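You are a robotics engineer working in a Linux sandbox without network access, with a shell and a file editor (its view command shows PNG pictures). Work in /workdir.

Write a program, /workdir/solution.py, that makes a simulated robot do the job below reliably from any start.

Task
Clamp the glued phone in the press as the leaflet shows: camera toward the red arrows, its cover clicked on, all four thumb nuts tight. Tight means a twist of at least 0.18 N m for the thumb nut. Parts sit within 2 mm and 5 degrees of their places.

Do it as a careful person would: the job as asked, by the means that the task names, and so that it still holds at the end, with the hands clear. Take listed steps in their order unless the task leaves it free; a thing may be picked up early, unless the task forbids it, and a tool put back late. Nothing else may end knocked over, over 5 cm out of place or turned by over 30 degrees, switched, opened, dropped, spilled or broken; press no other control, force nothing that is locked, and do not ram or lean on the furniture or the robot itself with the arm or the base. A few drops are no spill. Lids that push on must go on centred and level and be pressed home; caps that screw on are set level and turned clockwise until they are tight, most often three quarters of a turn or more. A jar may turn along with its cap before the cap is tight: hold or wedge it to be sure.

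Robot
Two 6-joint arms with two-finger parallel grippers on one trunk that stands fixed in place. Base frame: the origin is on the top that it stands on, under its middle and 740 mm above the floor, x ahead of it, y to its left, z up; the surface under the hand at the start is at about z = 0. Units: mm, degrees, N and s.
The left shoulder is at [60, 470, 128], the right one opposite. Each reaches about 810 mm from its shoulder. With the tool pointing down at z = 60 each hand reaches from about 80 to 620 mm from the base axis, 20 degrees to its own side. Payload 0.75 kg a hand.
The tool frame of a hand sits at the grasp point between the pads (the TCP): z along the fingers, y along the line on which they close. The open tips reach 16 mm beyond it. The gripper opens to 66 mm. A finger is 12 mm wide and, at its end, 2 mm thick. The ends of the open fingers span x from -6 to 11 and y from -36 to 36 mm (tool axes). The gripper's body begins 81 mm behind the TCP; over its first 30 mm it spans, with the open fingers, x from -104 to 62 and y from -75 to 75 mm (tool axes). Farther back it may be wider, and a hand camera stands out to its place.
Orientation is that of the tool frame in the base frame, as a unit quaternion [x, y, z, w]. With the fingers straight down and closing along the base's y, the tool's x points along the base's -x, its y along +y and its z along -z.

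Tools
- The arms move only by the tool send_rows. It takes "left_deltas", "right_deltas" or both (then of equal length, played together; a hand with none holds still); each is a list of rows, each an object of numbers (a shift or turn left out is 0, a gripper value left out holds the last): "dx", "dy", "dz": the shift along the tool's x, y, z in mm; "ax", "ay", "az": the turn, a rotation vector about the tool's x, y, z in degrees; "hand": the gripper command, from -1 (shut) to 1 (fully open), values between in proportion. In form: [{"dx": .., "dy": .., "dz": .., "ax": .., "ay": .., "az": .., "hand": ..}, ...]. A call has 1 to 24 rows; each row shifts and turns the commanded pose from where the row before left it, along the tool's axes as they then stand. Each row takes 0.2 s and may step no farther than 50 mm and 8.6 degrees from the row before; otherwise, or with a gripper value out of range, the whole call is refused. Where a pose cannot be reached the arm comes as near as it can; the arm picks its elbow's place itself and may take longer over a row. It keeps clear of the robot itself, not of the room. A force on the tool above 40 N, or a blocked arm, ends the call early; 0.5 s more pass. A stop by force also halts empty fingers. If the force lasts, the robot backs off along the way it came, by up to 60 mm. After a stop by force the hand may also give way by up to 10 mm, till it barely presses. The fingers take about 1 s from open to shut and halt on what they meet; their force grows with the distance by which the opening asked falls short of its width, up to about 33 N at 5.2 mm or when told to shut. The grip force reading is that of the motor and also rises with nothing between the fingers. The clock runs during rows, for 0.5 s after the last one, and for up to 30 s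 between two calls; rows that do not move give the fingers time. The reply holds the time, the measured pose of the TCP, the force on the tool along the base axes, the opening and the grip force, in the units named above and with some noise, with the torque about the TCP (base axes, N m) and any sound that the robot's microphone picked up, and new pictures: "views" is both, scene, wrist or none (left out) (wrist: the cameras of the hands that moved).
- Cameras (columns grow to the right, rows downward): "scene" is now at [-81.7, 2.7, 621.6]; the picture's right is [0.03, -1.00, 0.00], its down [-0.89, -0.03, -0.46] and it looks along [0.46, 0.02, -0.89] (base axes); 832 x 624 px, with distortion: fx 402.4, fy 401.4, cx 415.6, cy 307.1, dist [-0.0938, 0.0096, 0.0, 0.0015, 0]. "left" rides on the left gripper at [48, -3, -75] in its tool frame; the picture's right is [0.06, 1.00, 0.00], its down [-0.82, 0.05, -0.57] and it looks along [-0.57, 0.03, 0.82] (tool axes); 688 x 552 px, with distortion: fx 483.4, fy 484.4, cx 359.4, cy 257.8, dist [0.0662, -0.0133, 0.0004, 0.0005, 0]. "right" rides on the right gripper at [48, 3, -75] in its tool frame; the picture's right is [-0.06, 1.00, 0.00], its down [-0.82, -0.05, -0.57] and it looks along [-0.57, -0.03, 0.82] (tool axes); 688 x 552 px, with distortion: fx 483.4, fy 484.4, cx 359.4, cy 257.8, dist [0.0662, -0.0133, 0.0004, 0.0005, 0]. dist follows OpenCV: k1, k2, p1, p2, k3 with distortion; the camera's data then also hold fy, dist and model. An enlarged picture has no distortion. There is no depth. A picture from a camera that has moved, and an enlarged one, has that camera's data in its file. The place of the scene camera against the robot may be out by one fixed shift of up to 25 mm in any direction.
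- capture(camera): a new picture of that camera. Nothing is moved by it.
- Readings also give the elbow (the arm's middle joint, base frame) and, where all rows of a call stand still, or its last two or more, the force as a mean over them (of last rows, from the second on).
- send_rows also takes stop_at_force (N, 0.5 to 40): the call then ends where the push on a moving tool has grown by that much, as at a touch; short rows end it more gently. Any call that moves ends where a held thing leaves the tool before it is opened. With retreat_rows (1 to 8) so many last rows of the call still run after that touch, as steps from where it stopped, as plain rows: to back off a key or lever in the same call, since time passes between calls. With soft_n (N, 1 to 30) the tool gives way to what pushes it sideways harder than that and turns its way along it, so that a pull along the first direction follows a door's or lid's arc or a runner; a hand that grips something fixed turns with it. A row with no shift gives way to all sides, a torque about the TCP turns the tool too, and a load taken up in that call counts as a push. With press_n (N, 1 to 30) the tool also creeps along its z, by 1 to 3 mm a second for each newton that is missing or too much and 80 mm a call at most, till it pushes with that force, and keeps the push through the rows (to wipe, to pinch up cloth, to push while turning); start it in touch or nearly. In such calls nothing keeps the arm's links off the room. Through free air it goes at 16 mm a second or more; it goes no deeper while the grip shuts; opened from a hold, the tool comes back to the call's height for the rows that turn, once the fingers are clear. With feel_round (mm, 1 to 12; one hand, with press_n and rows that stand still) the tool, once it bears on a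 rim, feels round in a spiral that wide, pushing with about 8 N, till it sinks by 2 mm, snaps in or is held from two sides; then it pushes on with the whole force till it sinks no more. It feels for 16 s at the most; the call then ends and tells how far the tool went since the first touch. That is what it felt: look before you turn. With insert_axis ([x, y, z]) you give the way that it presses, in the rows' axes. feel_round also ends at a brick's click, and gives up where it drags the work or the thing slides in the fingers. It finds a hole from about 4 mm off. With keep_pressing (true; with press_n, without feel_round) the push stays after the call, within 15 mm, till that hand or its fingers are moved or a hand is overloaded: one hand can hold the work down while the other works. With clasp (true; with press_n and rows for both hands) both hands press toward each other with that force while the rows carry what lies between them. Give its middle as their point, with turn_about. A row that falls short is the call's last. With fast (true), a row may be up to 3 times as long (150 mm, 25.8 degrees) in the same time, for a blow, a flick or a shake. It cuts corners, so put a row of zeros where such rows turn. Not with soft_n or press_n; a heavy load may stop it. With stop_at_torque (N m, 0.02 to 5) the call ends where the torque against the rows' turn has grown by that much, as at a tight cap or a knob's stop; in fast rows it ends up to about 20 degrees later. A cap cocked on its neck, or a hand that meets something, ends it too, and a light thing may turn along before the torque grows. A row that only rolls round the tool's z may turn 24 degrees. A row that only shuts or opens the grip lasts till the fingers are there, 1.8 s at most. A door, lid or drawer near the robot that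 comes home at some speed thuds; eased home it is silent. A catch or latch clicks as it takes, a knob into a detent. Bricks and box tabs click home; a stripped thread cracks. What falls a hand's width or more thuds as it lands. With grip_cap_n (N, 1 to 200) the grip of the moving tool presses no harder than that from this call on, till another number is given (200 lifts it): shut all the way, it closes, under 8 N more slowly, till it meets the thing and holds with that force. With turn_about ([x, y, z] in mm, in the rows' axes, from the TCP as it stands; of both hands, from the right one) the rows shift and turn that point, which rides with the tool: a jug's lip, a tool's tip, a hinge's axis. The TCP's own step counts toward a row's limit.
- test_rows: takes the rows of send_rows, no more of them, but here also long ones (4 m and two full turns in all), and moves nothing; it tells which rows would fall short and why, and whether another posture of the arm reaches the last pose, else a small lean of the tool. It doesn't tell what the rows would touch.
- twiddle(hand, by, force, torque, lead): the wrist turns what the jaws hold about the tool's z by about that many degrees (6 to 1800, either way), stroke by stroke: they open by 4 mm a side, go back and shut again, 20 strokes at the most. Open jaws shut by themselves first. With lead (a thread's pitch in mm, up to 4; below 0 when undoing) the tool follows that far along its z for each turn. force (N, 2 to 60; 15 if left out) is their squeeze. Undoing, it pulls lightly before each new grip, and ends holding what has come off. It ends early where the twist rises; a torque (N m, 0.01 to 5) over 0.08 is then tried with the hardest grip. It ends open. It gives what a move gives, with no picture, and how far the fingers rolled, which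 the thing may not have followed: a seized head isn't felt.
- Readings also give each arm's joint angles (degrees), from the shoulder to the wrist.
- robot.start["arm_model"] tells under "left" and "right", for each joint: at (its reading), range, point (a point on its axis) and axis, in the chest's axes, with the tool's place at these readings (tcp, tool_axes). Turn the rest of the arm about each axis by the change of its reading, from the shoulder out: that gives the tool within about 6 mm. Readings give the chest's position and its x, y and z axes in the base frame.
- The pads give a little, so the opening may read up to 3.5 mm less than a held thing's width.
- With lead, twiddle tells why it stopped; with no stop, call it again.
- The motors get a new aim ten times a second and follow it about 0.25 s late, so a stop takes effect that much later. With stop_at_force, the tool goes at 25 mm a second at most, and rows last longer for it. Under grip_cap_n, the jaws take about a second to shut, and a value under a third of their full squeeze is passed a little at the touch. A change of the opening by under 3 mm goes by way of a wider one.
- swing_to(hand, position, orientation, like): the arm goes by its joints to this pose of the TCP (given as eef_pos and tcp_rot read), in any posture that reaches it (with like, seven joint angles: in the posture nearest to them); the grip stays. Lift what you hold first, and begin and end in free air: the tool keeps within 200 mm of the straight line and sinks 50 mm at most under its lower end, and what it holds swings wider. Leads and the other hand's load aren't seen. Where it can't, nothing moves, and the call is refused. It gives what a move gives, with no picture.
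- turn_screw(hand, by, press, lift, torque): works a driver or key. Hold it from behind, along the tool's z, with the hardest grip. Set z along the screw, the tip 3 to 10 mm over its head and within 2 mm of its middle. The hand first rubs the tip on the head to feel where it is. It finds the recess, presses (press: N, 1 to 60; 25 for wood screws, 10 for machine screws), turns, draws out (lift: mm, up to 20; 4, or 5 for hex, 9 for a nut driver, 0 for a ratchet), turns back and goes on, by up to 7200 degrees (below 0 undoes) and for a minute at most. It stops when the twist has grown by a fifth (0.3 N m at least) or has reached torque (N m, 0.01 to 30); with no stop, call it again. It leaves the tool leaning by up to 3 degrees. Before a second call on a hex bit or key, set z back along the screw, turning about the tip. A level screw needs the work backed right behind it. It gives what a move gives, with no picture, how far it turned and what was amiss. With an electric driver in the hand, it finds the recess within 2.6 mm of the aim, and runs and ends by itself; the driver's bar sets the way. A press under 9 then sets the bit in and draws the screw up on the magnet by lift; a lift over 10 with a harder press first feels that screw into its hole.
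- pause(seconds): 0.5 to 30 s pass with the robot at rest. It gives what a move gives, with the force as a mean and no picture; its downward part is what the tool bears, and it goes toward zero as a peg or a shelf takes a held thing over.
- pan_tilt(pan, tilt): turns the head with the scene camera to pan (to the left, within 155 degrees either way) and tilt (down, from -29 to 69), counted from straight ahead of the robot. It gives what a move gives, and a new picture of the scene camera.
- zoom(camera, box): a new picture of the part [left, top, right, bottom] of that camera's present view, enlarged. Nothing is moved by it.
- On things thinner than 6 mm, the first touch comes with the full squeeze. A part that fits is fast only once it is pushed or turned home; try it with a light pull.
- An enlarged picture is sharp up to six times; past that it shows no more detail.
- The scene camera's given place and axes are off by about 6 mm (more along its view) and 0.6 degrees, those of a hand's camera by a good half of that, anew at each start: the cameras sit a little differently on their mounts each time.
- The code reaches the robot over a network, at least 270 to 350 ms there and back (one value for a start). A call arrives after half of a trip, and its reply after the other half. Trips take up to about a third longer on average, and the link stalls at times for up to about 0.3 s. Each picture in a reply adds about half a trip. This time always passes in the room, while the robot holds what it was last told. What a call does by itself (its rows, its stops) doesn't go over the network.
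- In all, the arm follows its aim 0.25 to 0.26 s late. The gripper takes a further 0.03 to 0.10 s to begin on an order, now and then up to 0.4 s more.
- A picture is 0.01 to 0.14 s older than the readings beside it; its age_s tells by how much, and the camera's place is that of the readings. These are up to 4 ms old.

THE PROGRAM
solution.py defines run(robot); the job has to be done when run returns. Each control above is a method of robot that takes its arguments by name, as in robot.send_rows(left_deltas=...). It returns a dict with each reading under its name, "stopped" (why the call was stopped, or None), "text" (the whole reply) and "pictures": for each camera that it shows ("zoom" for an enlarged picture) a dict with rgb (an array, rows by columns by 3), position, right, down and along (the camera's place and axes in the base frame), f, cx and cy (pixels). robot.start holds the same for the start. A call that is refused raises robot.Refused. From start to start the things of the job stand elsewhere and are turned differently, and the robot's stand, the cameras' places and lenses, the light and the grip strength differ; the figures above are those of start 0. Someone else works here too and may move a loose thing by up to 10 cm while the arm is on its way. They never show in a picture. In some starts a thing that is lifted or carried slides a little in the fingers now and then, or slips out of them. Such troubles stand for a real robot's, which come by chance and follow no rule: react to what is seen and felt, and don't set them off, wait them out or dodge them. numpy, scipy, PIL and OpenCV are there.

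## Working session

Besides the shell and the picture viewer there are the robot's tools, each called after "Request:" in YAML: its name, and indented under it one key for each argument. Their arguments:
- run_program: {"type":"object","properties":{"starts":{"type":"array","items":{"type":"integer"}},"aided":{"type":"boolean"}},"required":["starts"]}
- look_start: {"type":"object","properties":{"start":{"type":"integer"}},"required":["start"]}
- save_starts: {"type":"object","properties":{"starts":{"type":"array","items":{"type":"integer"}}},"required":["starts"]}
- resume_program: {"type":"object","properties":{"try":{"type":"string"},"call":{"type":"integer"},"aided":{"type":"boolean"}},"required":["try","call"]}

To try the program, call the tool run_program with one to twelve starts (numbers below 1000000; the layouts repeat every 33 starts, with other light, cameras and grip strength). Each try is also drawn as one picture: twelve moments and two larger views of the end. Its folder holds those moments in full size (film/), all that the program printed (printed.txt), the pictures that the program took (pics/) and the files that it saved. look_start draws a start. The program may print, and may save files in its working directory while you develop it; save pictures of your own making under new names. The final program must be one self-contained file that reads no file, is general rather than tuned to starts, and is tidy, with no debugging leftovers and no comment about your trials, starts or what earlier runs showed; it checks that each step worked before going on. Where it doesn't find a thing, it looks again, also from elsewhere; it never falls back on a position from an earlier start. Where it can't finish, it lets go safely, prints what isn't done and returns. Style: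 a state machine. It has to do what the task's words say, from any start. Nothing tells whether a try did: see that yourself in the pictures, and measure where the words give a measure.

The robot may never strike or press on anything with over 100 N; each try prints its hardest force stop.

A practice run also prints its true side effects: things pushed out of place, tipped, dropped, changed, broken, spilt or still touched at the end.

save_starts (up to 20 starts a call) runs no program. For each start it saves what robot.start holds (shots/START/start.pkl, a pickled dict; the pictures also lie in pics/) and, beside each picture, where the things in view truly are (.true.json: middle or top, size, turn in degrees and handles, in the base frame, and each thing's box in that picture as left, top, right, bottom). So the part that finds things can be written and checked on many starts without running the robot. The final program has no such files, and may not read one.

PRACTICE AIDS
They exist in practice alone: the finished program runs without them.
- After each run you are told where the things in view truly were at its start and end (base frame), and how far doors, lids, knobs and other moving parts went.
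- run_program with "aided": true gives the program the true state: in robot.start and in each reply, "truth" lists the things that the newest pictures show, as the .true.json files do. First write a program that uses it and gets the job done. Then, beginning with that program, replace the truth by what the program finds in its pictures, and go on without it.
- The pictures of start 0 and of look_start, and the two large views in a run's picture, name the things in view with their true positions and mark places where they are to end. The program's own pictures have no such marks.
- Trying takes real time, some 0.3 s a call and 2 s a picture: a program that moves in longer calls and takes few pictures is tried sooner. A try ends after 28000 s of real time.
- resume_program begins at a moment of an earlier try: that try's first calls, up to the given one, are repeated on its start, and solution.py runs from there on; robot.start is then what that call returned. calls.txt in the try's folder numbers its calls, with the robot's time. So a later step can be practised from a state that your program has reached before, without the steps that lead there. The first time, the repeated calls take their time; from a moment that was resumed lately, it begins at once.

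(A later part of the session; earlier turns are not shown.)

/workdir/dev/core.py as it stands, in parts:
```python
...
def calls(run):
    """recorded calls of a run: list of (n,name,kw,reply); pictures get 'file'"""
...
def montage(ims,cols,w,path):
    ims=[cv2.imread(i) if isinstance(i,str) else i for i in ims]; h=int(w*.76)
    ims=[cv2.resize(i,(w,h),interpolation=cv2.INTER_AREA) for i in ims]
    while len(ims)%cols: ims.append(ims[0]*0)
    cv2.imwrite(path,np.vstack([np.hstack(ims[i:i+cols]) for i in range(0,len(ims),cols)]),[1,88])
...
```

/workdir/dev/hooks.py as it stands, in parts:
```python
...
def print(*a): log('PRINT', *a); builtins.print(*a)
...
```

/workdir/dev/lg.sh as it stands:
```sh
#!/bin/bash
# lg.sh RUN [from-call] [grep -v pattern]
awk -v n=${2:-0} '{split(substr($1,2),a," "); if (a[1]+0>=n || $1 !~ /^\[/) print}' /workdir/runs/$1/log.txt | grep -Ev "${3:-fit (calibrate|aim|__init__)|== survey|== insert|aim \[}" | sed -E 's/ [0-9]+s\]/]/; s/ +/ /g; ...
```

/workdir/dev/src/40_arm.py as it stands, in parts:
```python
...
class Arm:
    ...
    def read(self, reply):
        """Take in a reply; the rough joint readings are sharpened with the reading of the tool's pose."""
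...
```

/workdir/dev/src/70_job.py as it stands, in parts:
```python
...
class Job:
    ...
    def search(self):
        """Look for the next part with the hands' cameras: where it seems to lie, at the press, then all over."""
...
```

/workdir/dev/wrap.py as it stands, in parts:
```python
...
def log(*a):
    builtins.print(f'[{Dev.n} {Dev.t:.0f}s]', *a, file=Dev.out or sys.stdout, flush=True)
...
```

```bash
cd /workdir && for r in runs/016_* runs/017_* runs/020_* runs/021_*; do echo "-- $r"; awk '/== fetch cover/{p=1} /== click|== fetch orange/{p=0} p' $r/log.txt | grep -E "set_opening 0|  look_in_hand|STOPPED|inspect|SOUND|PRINT" | grep -v "fit " | head -9 | sed -E 's/ [0-9]+s\]/]/; s/ +/ /g; s/\[ /[/g; s/est \[[^]]*\]//' | cut -c1-130; done 2>/dev/null | head -120
```

```text
-- runs/016_start0
-- runs/016_start10
[99] set_opening 0 -> 54.3
[102] look_in_hand [-0.69 -0.60 -1.33 0.58 0.02 -0.06] w 54.3  TRUE [310.0, 25.0, 41.0] yaw -90.0 tilt 1
-- runs/016_start12
-- runs/017_start0
[99] set_opening 0 -> 54.3
[102] look_in_hand [0.16 -0.62 -0.58 -0.78 0.17 0.01] w 54.3  TRUE [310.0, -24.0, 41.0] yaw -90.0 tilt 1
[106] look_in_hand [0.07 -0.59 -0.52 -0.72 0.16 0.00] w 54.3  TRUE [310.0, -24.0, 32.0] yaw -90.0 tilt 1
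[121] look_in_hand [0.22 -0.58 -0.55 -0.83 0.08 -0.06] w 54.3  TRUE [310.0, -24.0, 32.0] yaw -90.0 tilt 1
[136] look_in_hand [-0.02 -0.60 -0.56 -0.71 0.26 -0.01] w 54.3  TRUE [310.0, -24.0, 32.0] yaw -90.0 tilt 1
[144] inspect cover [1.41 0.18 0.00 -0.00 -0.00 -0.08] TRUE [310.0, -25.0, 31.0] yaw -90.0 tilt 0
-- runs/017_start12
[98] set_opening 0 -> 54.1
[101] look_in_hand [0.41 -0.34 0.29 -0.03 -0.26 -0.32] w 54.1  TRUE [311.0, 75.0, 42.0] yaw -90.0 tilt 0
[106] look_in_hand [0.37 -0.34 0.31 -0.03 -0.25 -0.32] w 54.1  TRUE [310.0, 75.0, 32.0] yaw -90.0 tilt 0
[110] inspect cover [1.39 0.40 0.00 0.00 -0.00 -0.13] TRUE [310.0, 75.0, 31.0] yaw -90.0 tilt 0
-- runs/017_start2
[97] set_opening 0 -> 54.1
[100] look_in_hand [-0.45 0.40 -0.50 -0.90 0.07 0.18] w 54.1  TRUE [310.0, 27.0, 40.0] yaw -90.0 tilt 0
[104] look_in_hand [-0.53 0.40 -0.49 -0.89 0.11 0.17] w 54.2  TRUE [310.0, 26.0, 32.0] yaw -90.0 tilt 0
[119] look_in_hand [-0.41 0.40 -0.51 -0.90 0.05 0.17] w 54.1  TRUE [310.0, 26.0, 35.0] yaw -90.0 tilt 0
[124] look_in_hand [-0.57 0.42 -0.44 -0.88 0.10 0.17] w 54.2  TRUE [310.0, 26.0, 32.0] yaw -90.0 tilt 0
[142] inspect cover [0.62 0.51 0.00 0.00 -0.00 -0.00] TRUE [310.0, 26.0, 31.0] yaw -90.0 tilt 0
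-- runs/020_start0
[95] set_opening 0 -> 54.2
[98] look_in_hand True [-0.96 -0.46 -0.39 -0.34 -0.12 -0.07] w 54.2  TRUE [310.0, -22.0, 40.0] yaw -90.0 tilt 0
[100] look_in_hand True [-0.89 -0.46 -0.41 -0.36 -0.16 -0.07] w 54.2  TRUE [309.0, -24.0, 40.0] yaw -90.0 tilt 0
[106] look_in_hand True [-0.90 -0.46 -0.42 -0.35 -0.14 -0.07] w 54.2  TRUE [311.0, -25.0, 34.0] yaw -90.0 tilt 0
[114] inspect cover [0.86 0.42 0.01] TRUE [310.0, -25.0, 31.0] yaw -90.0 tilt 0 press [311.15 -29.73] -0.89
-- runs/020_start10
[105] set_opening 0 -> 53.7
[107] STOPPED send_rows stopped in row 15 (left hand): the held thing left the tool; the commanded pose is now the measured one
[107] PRINT Setback in insert: the left arm stopped: stopped in row 15 (left hand): the held thing left the tool; the commanded po
[123] PRINT Setback in survey: no cover that can be taken is to be seen.
[134] PRINT Setback in survey: no cover that can be taken is to be seen.
[145] PRINT Setback in survey: no cover that can be taken is to be seen.
[156] PRINT Setback in survey: no cover that can be taken is to be seen.
[167] PRINT Setback in survey: no cover that can be taken is to be seen.
[178] PRINT Setback in survey: no cover that can be taken is to be seen.
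-- runs/020_start12
[97] set_opening 0 -> 54.3
[100] look_in_hand True [0.23 -0.24 -0.15 0.55 0.15 -0.37] w 54.3  TRUE [311.0, 74.0, 41.0] yaw -90.0 tilt 1
[102] look_in_hand True [0.21 -0.23 -0.16 0.57 0.18 -0.39] w 54.3  TRUE [310.0, 75.0, 35.0] yaw -90.0 tilt 1
[106] inspect cover [1.44 0.32 0.04] TRUE [310.0, 75.0, 31.0] yaw -90.0 tilt 0 press [313.90 74.81] -0.16
-- runs/020_start5
[96] set_opening 0 -> 54.3
[99] look_in_hand True [0.17 0.38 0.55 -0.30 -0.20 -0.14] w 54.3  TRUE [311.0, 27.0, 40.0] yaw -90.0 tilt 1
[101] look_in_hand True [0.35 0.38 0.53 -0.30 -0.34 -0.10] w 54.3  TRUE [310.0, 26.0, 36.0] yaw -90.0 tilt 1
[110] inspect cover [1.24 0.23 -0.10] TRUE [310.0, 25.0, 31.0] yaw -90.0 tilt 0 press [312.65 29.49] 0.30
-- runs/021_start0
[95] set_opening 0 -> 53.7
[98] look_in_hand True [0.54 0.11 0.06 -0.75 0.00 -0.16] w 53.7  TRUE [309.0, -25.0, 43.0] yaw -91.0 tilt 1
[101] look_in_hand True [0.78 0.11 0.01 -0.84 -0.16 -0.17] w 53.7  TRUE [311.0, -25.0, 34.0] yaw -90.0 tilt 1
[105] inspect cover [1.39 -0.36 0.00 -0.26] TRUE [310.0, -25.0, 31.0] yaw -90.0 tilt 0 press [311.55 -29.25] -0.91
-- runs/021_start10
[111] set_opening 0 -> 54.1
[114] look_in_hand True [0.69 -0.19 -0.12 0.59 -0.49 -0.05] w 54.1  TRUE [312.0, 24.0, 46.0] yaw -90.0 tilt 0
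[120] look_in_hand True [0.64 -0.18 -0.13 0.59 -0.44 -0.07] w 54.1  TRUE [311.0, 25.0, 35.0] yaw -90.0 tilt 1
[124] inspect cover NOT SEATED TRUE [311.0, 25.0, 31.0] yaw -90.0 tilt 0 press [304.57 24.80] -0.23
[126] inspect cover NOT SEATED TRUE [311.0, 25.0, 31.0] yaw -90.0 tilt 0 press [304.57 24.80] -0.23
[126] PRINT Setback in check: the cover does not sit in its place.
[130] inspect cover [1.66 -0.17 0.00 -0.02] TRUE [311.0, 25.0, 31.0] yaw -90.0 tilt 0 press [304.63 24.77] -0.22
-- runs/021_start12
[98] set_opening 0 -> 54.1
[101] look_in_hand True [0.19 0.05 -0.02 0.34 0.19 -0.08] w 54.1  TRUE [311.0, 77.0, 41.0] yaw -90.0 tilt 0
[103] look_in_hand True [0.18 0.06 -0.03 0.35 0.21 -0.09] w 54.1  TRUE [310.0, 76.0, 36.0] yaw -90.0 tilt 0
[108] inspect cover [0.33 -0.43 0.00 0.15] TRUE [309.0, 75.0, 31.0] yaw -90.0 tilt 0 press [314.10 75.47] -0.17
-- runs/021_start18
[97] set_opening 0 -> 53.9
[99] STOPPED send_rows stopped in row 9 (left hand): the held thing left the tool; the commanded pose is now the measured one
[99] PRINT Setback in insert: the left arm stopped: stopped in row 9 (left hand): the held thing left the tool; the commanded pose
[105] inspect cover NOT SEATED TRUE [279.0, 155.0, 15.0] yaw -90.0 tilt 0 press [305.51 24.80] 0.20
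[112] set_opening 0 -> 54.4
[115] look_in_hand True [0.17 -0.08 -1.54 1.07 -0.41 -0.07] w 54.4  TRUE [311.0, 26.0, 41.0] yaw -90.0 tilt 0
[118] look_in_hand True [0.06 -0.09 -1.62 1.04 -0.23 -0.13] w 54.4  TRUE [311.0, 25.0, 34.0] yaw -90.0 tilt 1
[127] inspect cover [1.53 -0.12 0.00 -0.18] TRUE [310.0, 25.0, 31.0] yaw -90.0 tilt 0 press [305.52 24.76] 0.20
-- runs/021_start24
[116] set_opening 0 -> 54.4
[119] look_in_hand True [0.12 -0.19 -0.79 1.47 -0.58 0.05] w 54.4  TRUE [312.0, 26.0, 42.0] yaw -90.0 tilt 1
[122] look_in_hand True [0.09 -0.18 -0.79 1.50 -0.56 0.06] w 54.4  TRUE [310.0, 25.0, 35.0] yaw -90.0 tilt 1
[133] inspect cover [1.54 0.43 0.00 -0.10] TRUE [311.0, 26.0, 31.0] yaw -90.0 tilt 0 press [316.00 29.02] 0.56
-- runs/021_start28
[98] set_opening 0 -> 0.0
[98] PRINT Setback in fetch: the fingers did not close on the cover.
[102] inspect cover NOT SEATED TRUE [263.0, 269.0, 15.0] yaw -90.0 tilt 0 press [306.52 26.43] -0.60
[110] set_opening 0 -> 54.3
[113] look_in_hand True [-0.54 0.09 0.39 -0.71 0.03 -0.13] w 54.3  TRUE [309.0, 26.0, 42.0] yaw -90.0 tilt 0
[117] look_in_hand True [-0.48 0.08 0.37 -0.74 0.00 -0.12] w 54.3  TRUE [310.0, 25.0, 34.0] yaw -90.0 tilt 1
[128] inspect cover [0.66 0.36 0.00 0.08] TRUE [310.0, 25.0, 31.0] yaw -90.0 tilt 0 press [306.52 26.43] -0.60
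-- runs/021_start4
[98] set_opening 0 -> 54.3
[100] STOPPED send_rows stopped in row 11 (left hand): the held thing left the tool; the commanded pose is now the measured one
[100] PRINT Setback in insert: the left arm stopped: stopped in row 11 (left hand): the held thing left the tool; the commanded po
[106] inspect cover NOT SEATED TRUE [265.0, 207.0, 15.0] yaw -90.0 tilt 0 press [309.17 -25.16] -0.04
[113] set_opening 0 -> 54.3
[115] STOPPED send_rows stopped in row 11 (left hand): the held thing left the tool; the commanded pose is now the measured one
[115] PRINT Setback in insert: the left arm stopped: stopped in row 11 (left hand): the held thing left the tool; the commanded po
[121] inspect cover NOT SEATED TRUE [283.0, 57.0, 13.0] yaw 91.0 tilt 167 press [309.18 -25.22] -0.03
[135] STOPPED send_rows stopped in row 11 (left hand): the arm was blocked (upper arm on something outside); the commanded pose is
-- runs/021_start5
[99] set_opening 0 -> 54.0
[102] look_in_hand True [-0.59 -0.02 0.44 -0.46 0.09 -0.13] w 54.0  TRUE [310.0, 25.0, 43.0] yaw -90.0 tilt 0
[104] look_in_hand True [-0.60 -0.02 0.43 -0.47 0.11 -0.14] w 54.0  TRUE [310.0, 25.0, 35.0] yaw -90.0 tilt 1
[111] inspect cover [1.62 -0.18 0.00 -0.13] TRUE [311.0, 25.0, 31.0] yaw -90.0 tilt 0 press [312.12 28.45] 0.25
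```

```bash
cd /workdir && python3 - <<'E'
import re,glob,numpy as np,collections
D=collections.defaultdict(list)
for f in sorted(glob.glob('runs/02[01]_*/log.txt')):
    kind=None; first=False
    for l in open(f):
        m=re.search(r'== (insert|set_down) (green pad|orange pad|\w+)',l)
        if m: kind=m.group(2); first=True; prev=None
        m=re.search(r'\[(\d+) .*   look_in_hand (\w+) \[([^\]]*)\]',l)
        if m and 'fit' not in l:
            v=np.array(m.group(3).split(),float)
            if first: D[kind].append(v)
            if (first and (abs(v[0])>2.5 or v[2]>1.5 or v[2]<-4 or np.abs(v[3:5]).max()>3)) or m.group(2)=='False' or (prev is not None and (np.abs(v-prev)[:5]>1.2).any()): print(f[5:16],m.group(1),kind,m.group(2),'first' if first else 'later',v, '' if prev is None else prev)
            first=False; prev=v
np.set_printoptions(precision=2,suppress=True)
for k,v in D.items(): v=np.array(v); print(k,len(v),'mean',v.mean(0),'sd',v.std(0),'zmax',v[:,2].max())
E
dev/lg.sh 021_start18 245 'fit |== survey|strayed|== recover|Setback in recover' | cut -c1-165 | sed -n 1,200p | awk '/== fetch bar/{p=1} p' | head -70
```

```text
020_start0/ 373 nut True later [ 0.52 -0.42 -6.88  0.35 -0.14  0.02] [ 1.51 -0.36 -3.18  0.38 -0.    0.02]
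020_start5/ 290 sleeve True later [ 0.57  1.3  -1.96 -0.57  2.18  0.9 ] [ 0.34  1.29 -1.63 -0.51  0.54  0.36]
020_start5/ 312 sleeve True later [ 0.7   1.28 -2.12 -0.47  4.5   0.7 ] [ 0.7   1.29 -2.16 -0.55  3.11  0.97]
020_start5/ 332 sleeve True first [ 0.81  1.29 -2.34 -0.46  4.4  -0.23] 
020_start5/ 391 sleeve True first [-3.18  1.29 -1.07  0.25  1.44  0.03] 
020_start5/ 418 sleeve True later [-1.69  1.3  -3.3  -0.67  1.91  0.45] [-1.77  1.29 -3.13 -0.48 -0.25  0.18]
020_start5/ 454 bar True later [ 0.59  1.28 -0.9   0.21  2.41  0.18] [ 0.67  1.27 -0.56  0.72  0.56  0.27]
020_start5/ 481 bar True later [ 0.59  1.33 -1.6  -0.74  5.85  0.32] [ 0.6   1.31 -1.26 -0.44  3.63  0.22]
020_start5/ 550 bar True later [ 1.69  1.3  -2.73 -0.22  2.    0.21] [ 1.71  1.41 -2.99  0.26  0.58  0.4 ]
020_start5/ 614 bar True first [ 2.14  1.36 -4.81 -0.41  6.48  0.44] 
020_start5/ 789 nut False later [ 0.83  0.47 -2.73 -0.37 -0.07  0.08] [ 0.83  0.47 -2.73 -0.37 -0.07  0.08]
021_start10 148 orange pad True first [ 0.42 -0.14  3.95  0.04  0.23 -0.09] 
021_start10 326 ring True first [-1.15  0.07  1.65 -0.24 -1.36 -0.18] 
021_start10 479 nut True first [ -6.64   1.04   8.75   8.9  -22.23   2.51] 
021_start10 500 nut True first [-1.5   0.03  1.57  0.13 -0.24  0.02] 
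021_start12 322 ring True first [-1.25  0.13 -1.61 -3.14 -2.4   1.67] 
021_start12 347 ring True first [ 1.06 -0.58 -1.38 11.33  0.62  0.15] 
021_start18 221 sleeve True first [-0.02 -0.03 -5.16  0.03  0.24  0.42] 
021_start18 264 bar True first [-4.36 -0.01  0.32  0.36  2.98  0.14] 
021_start18 267 bar True later [-0.14 -0.1  -1.28  0.34  0.92 -0.09] [-4.36 -0.01  0.32  0.36  2.98  0.14]
021_start18 286 bar True first [-3.73  0.01  0.37  0.06  2.94  0.23] 
021_start18 289 bar True later [ 0.11 -0.09 -1.16 -0.13  1.08  0.03] [-3.73  0.01  0.37  0.06  2.94  0.23]
021_start18 309 bar True first [-4.57 -0.03 -0.34  0.6   3.84  0.35] 
021_start18 312 bar True later [-0.25 -0.11 -2.18  0.73  1.96  0.13] [-4.57 -0.03 -0.34  0.6   3.84  0.35]
021_start18 332 bar True first [-3.91 -0.03  0.49  0.44  1.7   0.3 ] 
021_start18 344 bar True later [-3.72 -0.03  0.3   0.29  0.64  0.27] [-4.58 -0.06  0.71  0.4   2.    0.31]
021_start28 386 nut True first [-1.87  0.08  1.94 -0.54  0.22  0.31] 
021_start28 501 nut True first [-2.06  0.    1.58  0.12 -4.14  0.11] 
021_start5/ 84 phone True first [ 0.2  -0.02  1.55 -0.22  0.11  0.01] 
green pad 12 mean [-0.13 -0.04 -0.83  0.05  0.17  0.03] sd [0.32 0.27 0.82 0.21 0.19 0.13] zmax 0.58
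phone 12 mean [-0.17 -0.09 -0.31 -0.08  0.05 -0.05] sd [0.56 0.27 0.92 0.23 0.18 0.06] zmax 1.55
cover 10 mean [ 0.   -0.06 -0.16  0.15 -0.13 -0.11] sd [0.5  0.22 0.6  0.73 0.26 0.1 ] zmax 0.55
orange pad 10 mean [-0.44 -0.03 -0.08 -0.4  -0.16 -0.06] sd [0.52 0.21 1.61 0.65 0.32 0.09] zmax 3.95
sleeve 52 mean [-0.29 -0.01 -1.21 -0.09  0.52  0.01] sd [0.81 0.72 1.17 0.35 0.75 0.29] zmax 0.65
bar 22 mean [-0.51 -0.04 -1.22  0.15  1.02  0.13] sd [2.   0.82 1.34 0.32 1.62 0.15] zmax 0.49
ring 35 mean [-0.13 -0.15 -1.02  0.06  0.    0.02] sd [0.72 0.7  0.72 2.08 0.92 0.39] zmax 1.65
nut 23 mean [-0.39  0.02 -0.31  0.43 -1.08  0.11] sd [1.77 0.32 2.54 1.82 4.62 0.54] zmax 8.75
[254] == fetch bar right from [405.11 -131.82 10.90] t0 to [340.56 24.75 45.90] lean 0 cost 2.5 seat
[258] edge [-0.09 0.62 2.90 0.10] tilt [-0.00 -0.21] {'down': np.False_}
[258] settle [-0.09 0.62 0.90 0.10]
[259] edge [-0.56 0.38 -0.04 -0.06] tilt [0.01 -0.23] {'learn': False}
[260] set_opening 0 -> 21.2
[261] == insert bar right from [405.11 -131.82 10.90] t0 to [340.56 24.75 45.90] lean 0 cost 2.5 seat
[264] look_in_hand True [-4.36 -0.01 0.32 0.36 2.98 0.14] w 21.2 est [340.33 19.78 83.38] TRUE [345.0, 24.0, 86.0] yaw -90.0 tilt 1
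[264] sight_seat off [0.25 -0.13 -0.16 0.00 -0.04 0.11] part in seat [-0.48 -4.83 37.65 2.52 0.55 -0.03]
[264] PRINT Setback in insert: a pose is out of reach.
[267] look_in_hand True [-0.14 -0.10 -1.28 0.34 0.92 -0.09] w 21.2 est [405.04 -135.91 31.19] TRUE [409.0, -136.0, 32.0] yaw 92.0 tilt 1
[270] set_opening 33 -> 33.0
[273] inspect bar NOT SEATED TRUE [409.0, -131.0, 11.0] yaw 92.0 tilt 0 press [305.56 24.64] 0.19
[273] inspect bar NOT SEATED TRUE [409.0, -131.0, 11.0] yaw 92.0 tilt 0 press [305.56 24.64] 0.19
[275] == fetch bar right from [405.38 -130.71 10.90] t0 to [340.56 24.75 45.90] lean 0 cost 2.5 seat
[279] edge [2.01 2.95 4.92 0.06] tilt [0.76 -0.85] {'down': np.False_}
[280] settle [-0.57 -1.00 -2.28 -0.22]
[281] edge [-0.95 -0.31 -0.62 -0.09] tilt [0.15 0.10] {'learn': False}
[282] set_opening 0 -> 21.2
[283] == insert bar right from [405.38 -130.71 10.90] t0 to [340.56 24.75 45.90] lean 0 cost 2.5 seat
[286] look_in_hand True [-3.73 0.01 0.37 0.06 2.94 0.23] w 21.2 est [339.77 20.48 84.35] TRUE [344.0, 24.0, 87.0] yaw -90.0 tilt 2
[286] sight_seat off [0.44 -0.09 -0.28 0.00 -0.05 0.11] part in seat [-1.23 -4.18 38.74 2.91 0.05 0.12]
[286] PRINT Setback in insert: a pose is out of reach.
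[289] look_in_hand True [0.11 -0.09 -1.16 -0.13 1.08 0.03] w 21.2 est [405.97 -134.71 32.61] TRUE [410.0, -135.0, 33.0] yaw 92.0 tilt 1
[292] set_opening 33 -> 32.9
[295] inspect bar NOT SEATED TRUE [410.0, -130.0, 11.0] yaw 92.0 tilt 0 press [305.56 24.64] 0.19
[295] inspect bar NOT SEATED TRUE [410.0, -130.0, 11.0] yaw 92.0 tilt 0 press [305.56 24.64] 0.19
[296] == search 
[299] == fetch bar right from [405.40 -130.50 10.90] t0 to [340.56 24.76 45.90] lean 0 cost 2.5 seat
[303] edge [0.61 0.12 4.20 -0.04] tilt [-0.51 -0.73] {'down': np.False_}
[303] settle [0.61 0.12 2.20 -0.04]
[304] edge [-0.17 -0.01 0.90 -0.13] tilt [-0.59 -0.56] {'learn': False}
[305] set_opening 0 -> 21.2
[306] == insert bar right from [405.40 -130.50 10.90] t0 to [340.56 24.76 45.90] lean 0 cost 2.5 seat
[309] look_in_hand True [-4.57 -0.03 -0.34 0.60 3.84 0.35] w 21.2 est [338.91 17.95 83.83] TRUE [343.0, 22.0, 86.0] yaw -90.0 tilt 2
[309] sight_seat off [0.09 -0.26 -0.16 -0.01 -0.04 0.06] part in seat [-1.73 -6.54 38.08 3.04 0.38 -0.24]
[309] PRINT Setback in insert: a pose is out of reach.
[312] look_in_hand True [-0.25 -0.11 -2.18 0.73 1.96 0.13] w 21.2 est [404.78 -133.85 32.10] TRUE [408.0, -134.0, 33.0] yaw 92.0 tilt 1
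[315] set_opening 33 -> 32.9
[318] inspect bar NOT SEATED TRUE [410.0, -129.0, 11.0] yaw 92.0 tilt 0 press [305.56 24.64] 0.19
[318] inspect bar NOT SEATED TRUE [410.0, -129.0, 11.0] yaw 92.0 tilt 0 press [305.56 24.64] 0.19
[320] == fetch bar right from [405.84 -129.18 10.90] t0 to [340.56 24.76 45.90] lean 0 cost 2.5 seat
[324] edge [1.46 1.27 4.76 -0.13] tilt [0.55 -0.44] {'down': np.False_}
[325] edge [-0.68 0.33 5.90 0.20] tilt [0.35 0.04] {'down': np.False_}
[325] settle [-0.68 0.33 3.90 0.20]
[326] edge [-0.84 -1.04 -0.14 -0.20] tilt [0.14 -0.04] {'learn': False}
[327] edge [-0.39 -0.65 0.38 -0.21] tilt [0.26 -0.17] {'learn': False}
[328] set_opening 0 -> 21.1
[329] == insert bar right from [405.84 -129.18 10.90] t0 to [340.56 24.76 45.90] lean 0 cost 2.5 seat
[332] look_in_hand True [-3.91 -0.03 0.49 0.44 1.70 0.30] w 21.1 est [341.17 19.91 83.67] TRUE [345.0, 24.0, 86.0] yaw -90.0 tilt 0
[332] sight_seat off [0.51 -0.02 -0.19 -0.00 -0.05 0.10] part in seat [0.11 -4.83 37.96 1.60 0.35 -0.21]
[334] look_in_hand True [-4.58 -0.06 0.71 0.40 2.00 0.31] w 21.1 est [340.67 22.96 84.23] TRUE [345.0, 28.0, 87.0] yaw -90.0 tilt 2
[334] sight_seat off [0.50 -0.06 -0.30 0.00 -0.04 0.20] part in seat [-0.39 -1.74 38.63 0.23 -0.04 -0.07]
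[335] edge [0.77 1.14 0.81 -0.00] tilt [-0.55 0.13] {'down': np.True_}
[336] edge [-0.60 -1.13 -2.01 -0.04] tilt [-1.44 0.61] {'down': np.False_}
[337] edge [0.56 0.66 0.80 -0.02] tilt [-0.84 0.23] {'down': np.True_}
[338] edge [0.56 0.68 0.36 -0.02] tilt [-0.88 0.27] {'down': np.False_}
[339] edge [0.10 0.10 1.39 -0.02] tilt [-1.16 0.54] {'down': np.False_}
[339] settle [-0.12 -0.17 -0.11 -0.02]
[340] edge [0.28 0.50 -5.01 -0.06] tilt [-1.40 0.67] w0
[341] edge [0.63 0.91 -4.99 -0.07] tilt [-1.65 0.83] w0
[342] edge [1.55 1.02 -5.21 -0.12] tilt [-2.25 1.19] w1.2
[343] edge [1.87 -0.12 -4.90 -0.20] tilt [-2.88 1.71] w2.2
[343] lower False at [33.48 -0.18 53.49]
[344] look_in_hand True [-3.72 -0.03 0.30 0.29 0.64 0.27] w 21.1 est [339.04 25.44 69.91] TRUE [343.0, 29.0, 72.0] yaw -90.0 tilt 2
[344] sight_seat off [0.32 -0.11 -0.13 0.02 -0.06 0.11] part in seat [-1.84 0.79 24.15 1.50 -1.81 0.30]
[344] sits False
[346] look_in_hand True [-4.52 -0.06 0.48 0.26 1.06 0.24] w 21.1 est [337.68 23.28 82.06] TRUE [342.0, 28.0, 84.0] yaw -89.0 tilt 2
[346] sight_seat off [0.36 -0.15 -0.31 0.00 -0.03 0.16] part in seat [-3.24 -1.34 36.47 0.14 0.23 0.34]
[348] look_in_hand True [-4.75 -0.06 0.56 0.19 1.16 0.22] w 21.1 est [338.38 23.22 81.40] TRUE [343.0, 29.0, 84.0] yaw -90.0 tilt 2
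[348] sight_seat off [0.32 -0.27 -0.34 0.01 -0.06 0.10] part in seat [-2.50 -1.27 35.84 -0.35 0.42 -0.02]
```

```bash
cd /workdir && ls runs/021_start18/dbg | grep -E "^0(264|267|332|346)" ; python3 - <<'E'
exec(open('/workdir/dev/core.py').read())
f=lambda p: sorted(glob.glob('/workdir/runs/021_start18/dbg/'+p))[0]
montage([f('0264*look_in*'),f('0267*look_in*'),f('0344*look_in*')],3,688,'tmp/m.jpg')
E
dev/lg.sh 021_start18 348 'fit |== survey|strayed' | cut -c1-165 | head -40 | tail -32
```

```text
0264_77_look_in_hand.jpg
0264_78_sight_press.jpg
0267_79_look_in_hand.jpg
0332_101_look_in_hand.jpg
0332_102_sight_press.jpg
0346_107_look_in_hand.jpg
0346_108_sight_press.jpg
[354] edge [0.44 -0.44 -5.59 -0.02] tilt [-0.70 0.64] w0
[355] edge [1.44 0.16 -9.61 -0.13] tilt [-1.13 1.09] w1.2
[356] edge [2.18 0.94 -5.22 -0.02] tilt [-1.32 1.78] w2.2
[356] lower False at [32.98 -1.32 53.78]
[357] look_in_hand True [-4.05 -0.03 0.48 0.14 1.19 0.19] w 21.1 est [338.56 24.13 69.86] TRUE [343.0, 29.0, 72.0] yaw -90.0 tilt 2
[357] sight_seat off [0.21 -0.34 -0.31 0.03 -0.08 0.07] part in seat [-2.21 -0.29 24.27 1.33 -1.80 0.08]
[357] sits False
[359] look_in_hand True [-4.66 -0.05 0.51 0.15 1.64 0.16] w 21.1 est [338.05 23.32 79.35] TRUE [342.0, 28.0, 81.0] yaw -90.0 tilt 2
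[359] sight_seat off [0.49 0.10 0.43 0.00 -0.02 0.24] part in seat [-3.00 -1.54 33.02 -0.19 0.42 0.03]
[361] look_in_hand True [-4.48 -0.06 0.48 0.19 1.52 0.17] w 21.1 est [339.47 23.76 74.39] TRUE [344.0, 28.0, 77.0] yaw -90.0 tilt 3
[361] sight_seat off [0.55 0.30 -0.36 0.00 -0.03 0.26] part in seat [-1.64 -1.30 28.85 -1.06 0.65 -0.08]
[363] edge [-0.68 -1.30 -4.09 -0.12] tilt [-0.73 0.47] {'down': np.False_}
[364] edge [0.46 1.36 2.93 -0.10] tilt [-0.10 0.21] {'down': np.True_}
[365] edge [-0.35 -0.44 1.56 -0.12] tilt [-0.61 0.50] {'down': np.False_}
[365] settle [-0.35 -0.44 0.06 -0.12]
[366] edge [0.87 -0.04 -5.11 0.18] tilt [-0.61 0.51] w0
[367] edge [0.64 0.12 -5.14 0.02] tilt [-0.89 0.79] w0
[368] edge [0.83 1.05 -6.17 -0.04] tilt [-1.19 1.17] w1.2
[369] edge [1.80 -0.24 -5.48 -0.15] tilt [-1.95 1.52] w2.2
[369] lower False at [33.62 1.68 54.02]
[370] look_in_hand True [-3.76 -0.03 0.24 0.10 1.02 0.24] w 21.1 est [339.19 27.15 70.27] TRUE [343.0, 31.0, 73.0] yaw -90.0 tilt 2
[370] sight_seat off [0.38 -0.27 -0.12 0.02 -0.07 0.13] part in seat [-1.76 2.67 24.49 1.44 -1.58 0.20]
[370] sits False
[372] look_in_hand True [-4.57 -0.05 0.43 0.05 1.48 0.19] w 21.1 est [338.84 24.47 80.95] TRUE [343.0, 29.0, 83.0] yaw -90.0 tilt 2
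[372] sight_seat off [0.60 -0.00 -0.26 0.02 -0.06 0.13] part in seat [-2.32 -0.29 35.30 0.03 0.34 0.27]
[373] edge [1.36 1.19 4.73 0.06] tilt [0.50 -0.08] {'down': np.True_}
[375] edge [-0.97 -1.96 4.57 0.07] tilt [-0.43 0.66] {'down': np.False_}
[377] settle [2.18 1.51 5.98 -0.04]
[378] edge [0.83 0.59 -4.87 0.06] tilt [0.12 0.36] w0
[379] edge [0.72 0.48 -4.80 0.07] tilt [-0.37 0.64] w0
[380] edge [-0.18 0.59 -7.94 0.05] tilt [-0.95 1.20] w1.2
[381] edge [0.68 0.32 -4.98 -0.05] tilt [-1.48 1.50] w2.2
```

View /workdir/tmp/m.jpg

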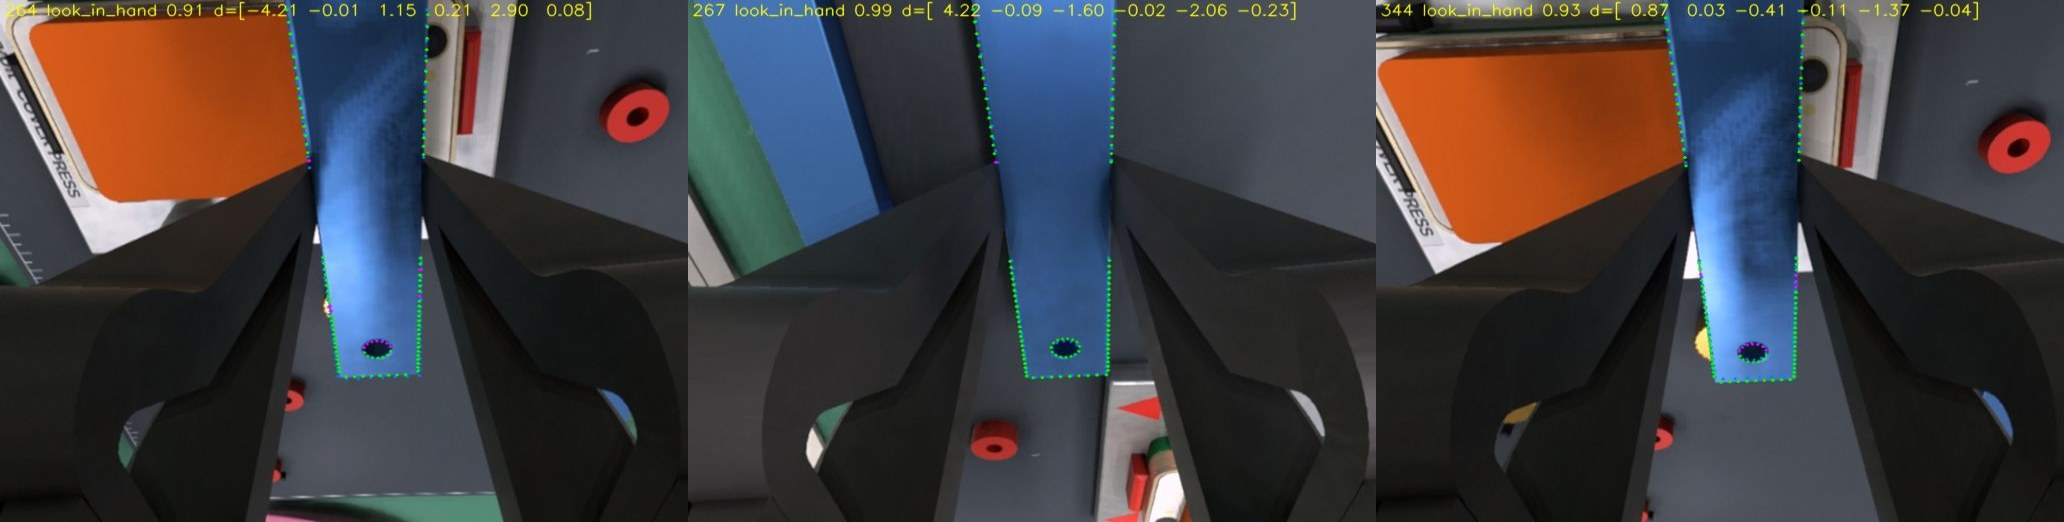

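```bash
cd /workdir && python3 - <<'E'
import re
for st in (5,10,12,28):
    line=''
    for l in open(f'runs/021_start{st}/log.txt'):
        if '== tighten' in l: print(line); line=f'{st}: '
        m=re.search(r'roll_to (-?\d+) at (-?\d+) twist (\S+) w (\S+)',l)
        if m and line:
            a,b,t,w=map(float,m.groups())
            if a==-160: continue
            line+=(f'S{t:.2f} ' if a==130 and b==130 else f'STOP@{b:.0f}({t:.2f}) ' if a==130 else f'{t:.2f} ')
        m=re.search(r'inspect nut \[([^\]]*)\].* press \[([^\]]*)\] (\S+)',l)
        if m and line: line+=f'[z {m.group(1).split()[2]} P {" ".join(m.group(2).split())} {m.group(3)}] '
        if 'Setback' in l and line: line+='SETBACK'
    print(line)
E
python3 - <<'E'
exec(open('/workdir/dev/core.py').read())
C={e[0]:e for e in calls('/workdir/runs/021_start4')}
for k in range(122,138):
    _,name,kw,r=C[k]
    if name=='send_rows' or name=='swing_to':
        side='left' if 'left_deltas' in kw or kw.get('hand')=='left' else 'right'
        print(k,name,side,len(kw.get(side+'_deltas',[])),r['left_eef_pos'],r['left_joint angles'],r['left_elbow'],r['stopped'])
E
```

```text
5: [z 4.71 P 312.13 27.92 0.08] S0.09 S0.10 S0.12 S0.02 S0.05 S0.10 SETBACK
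5: [z 7.15 P 311.61 28.90 -0.07] S0.06 S0.05 S0.08 S0.05 SETBACK
5: [z 6.46 P 310.87 27.68 -0.73] S0.12 S0.07 S0.10 S0.08 S0.12 S0.06 SETBACK
5: [z 6.58 P 309.94 30.21 0.64] S0.10 S0.12 S0.05 S0.08 S0.10 SETBACK
5: [z 0.40 P 308.60 27.19 0.66] S0.11 SETBACK
5: [z 3.23 P 308.58 27.37 0.67] S0.11 S0.05 S0.10 STOP@7(-0.04) 0.27 0.33 0.28 0.33 0.43 [z 0.66 P 308.58 27.37 0.67] 
5: [z 1.71 P 308.61 27.66 0.67] S0.11 SETBACK
5: [z 2.77 P 308.62 27.74 0.67] S0.14 S0.12 STOP@18(-0.17) 0.35 0.44 [z 0.77 P 308.62 27.74 0.67] 
5: [z -0.61 P 308.37 27.16 0.74] STOP@72(-0.12) 0.09 0.14 0.17 0.26 0.19 0.28 0.23 0.33 0.24 0.38 0.36 0.35 SETBACK
5: [z 0.30 P 308.42 27.60 0.62] STOP@25(-0.28) 0.34 0.36 0.40 0.45 [z 0.29 P 308.42 27.60 0.62] 
5: [z -1.22 P 308.19 27.64 0.64] STOP@-155(-0.23) 0.35 0.69 [z -1.25 P 308.19 27.64 0.64] 

10: [z 5.27 P 304.72 24.48 -0.51] S0.12 S0.10 S0.07 S0.09 S0.03 S0.10 SETBACK
10: [z 6.73 P 303.96 26.56 -0.37] S0.11 SETBACK
10: [z 6.45 P 302.92 23.59 -2.17] S0.10 S0.07 S0.00 S0.02 S0.01 S0.03 SETBACK
10: [z 6.74 P 302.10 25.39 -1.37] S0.09 S0.08 S0.04 S0.03 S0.03 S0.07 S0.10 STOP@36(-0.14) 0.41 0.49 [z 1.16 P 302.10 25.39 -1.37] 
10: [z -0.27 P 301.34 23.59 -1.23] S0.00 STOP@5(-0.12) 0.18 0.25 0.31 0.34 0.38 0.38 0.41 0.48 [z -0.74 P 301.34 23.59 -1.23] 
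10: [z 5.67 P 301.41 23.38 -1.25] S0.03 S0.06 S0.05 S0.05 S0.02 S0.11 STOP@91(-0.04) 0.21 0.32 0.33 0.29 0.26 0.05 0.05 0.02 0.07 0.16 0.11 0.14 SETBACK
10: [z 1.40 P 301.14 22.33 -1.91] S0.04 STOP@18(-0.09) 0.35 0.42 [z 0.02 P 301.14 22.33 -1.91] 
10: [z 0.92 P 301.49 22.02 -2.03] STOP@-80(-0.18) 0.15 0.14 0.09 0.17 0.19 0.16 0.10 0.16 0.18 0.18 0.18 0.19 SETBACK
10: [z 0.80 P 301.62 22.14 -2.06] STOP@-158(-0.08) 0.46 [z 0.76 P 301.62 22.14 -2.06] 

12: [z 5.97 P 314.03 75.41 0.02] S0.06 S0.12 S0.01 S0.01 S0.12 S0.12 S0.09 STOP@19(-0.38) 0.30 0.42 [z -0.92 P 314.03 75.41 0.02] 
12: [z 5.11 P 313.22 76.87 -0.27] S0.07 S0.02 S0.12 S0.10 S0.05 S0.11 S0.04 STOP@69(-0.25) 0.17 0.25 0.31 0.31 0.33 0.38 0.41 0.40 0.36 0.38 0.34 0.24 STOP@-88(-0.18) 0.16 0.17 0.21 0.20 0.31 0.30 0.33 0.39 0.43 [z -0.56 P 313.22 76.87 -0.27] 
12: [z 7.58 P 313.58 76.67 -0.41] S0.13 S0.13 S0.10 S0.04 S0.10 S0.04 S0.08 STOP@83(0.07) 0.22 0.28 0.31 0.37 0.38 0.45 [z 0.99 P 313.58 76.67 -0.41] 
12: [z 5.36 P 312.96 77.23 -0.24] S0.05 S0.06 S0.03 S0.03 S0.10 S0.07 S0.10 S0.03 SETBACK
12: [z -1.62 P 311.67 78.45 -1.14] STOP@-40(-0.12) 0.41 0.29 0.39 0.39 0.43 [z -1.42 P 311.67 78.45 -1.14] 

28: [z 5.61 P 306.65 25.89 -0.92] S0.01 S0.07 S0.01 S0.02 S0.08 S0.14 SETBACK
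28: [z 7.43 P 306.33 26.44 -0.99] S0.07 S0.05 S0.00 S0.08 S0.04 S0.01 S0.04 STOP@48(-0.09) 0.38 0.51 [z 1.03 P 306.33 26.44 -0.99] 
28: [z 6.58 P 305.10 24.23 -2.29] S0.13 S0.07 S0.13 S0.02 S0.07 S0.00 S0.00 STOP@94(-0.04) 0.19 0.17 0.23 0.35 0.29 0.35 -0.03 0.00 0.03 0.04 0.04 0.09 SETBACK
28: [z 6.80 P 304.03 25.18 -1.69] S0.08 S0.08 S0.09 S0.08 S0.00 S0.05 SETBACK
28: [z -0.08 P 302.97 23.48 -1.59] S0.07 STOP@43(-0.19) 0.38 0.47 [z -0.71 P 302.97 23.48 -1.59] 
28: [z -0.31 P 302.71 23.63 -1.61] STOP@-156(-0.12) 0.21 0.10 0.27 0.27 0.25 0.24 0.24 0.26 0.41 0.36 0.51 [z -0.01 P 302.71 23.63 -1.61] 
28: [z 1.90 P 302.66 23.69 -1.66] S0.05 STOP@-25(-0.17) 0.29 0.38 0.43 [z 0.75 P 302.66 23.69 -1.66] 
123 send_rows left 12 [256.4, 121.8, 199.5] [61.5, 7.7, 0.0, 85.8, -1.8, 86.2, 2.8] [105.5, 383.9, 414.9] None
128 send_rows left 24 [-6.6, 157.1, 187.5] [103.0, -7.3, 0.0, 106.1, -1.6, 80.5, 17.9] [57.0, 449.0, 431.9] None
129 send_rows left 8 [-83.8, 160.5, 200.7] [115.9, -3.5, 0.0, 99.4, -1.7, 83.7, 2.2] [42.8, 432.7, 432.2] None
135 send_rows left 21 [121.3, 231.6, 244.3] [76.8, -21.3, 0.0, 108.5, -1.5, 92.8, 19.5] [52.6, 523.9, 430.1] stopped in row 11 (left hand): the arm was blocked (upper arm on something outside); the commanded pose is now the measured one
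136 send_rows left 3 [118.3, 230.6, 243.9] [77.5, -21.3, 0.0, 108.6, -1.5, 92.7, 19.5] [52.6, 523.9, 430.1] None
137 swing_to left 0 [118.1, 230.6, 243.8] [77.5, -21.3, 0.0, 108.6, -1.5, 92.7, 19.4] [52.6, 523.9, 430.1] None
```

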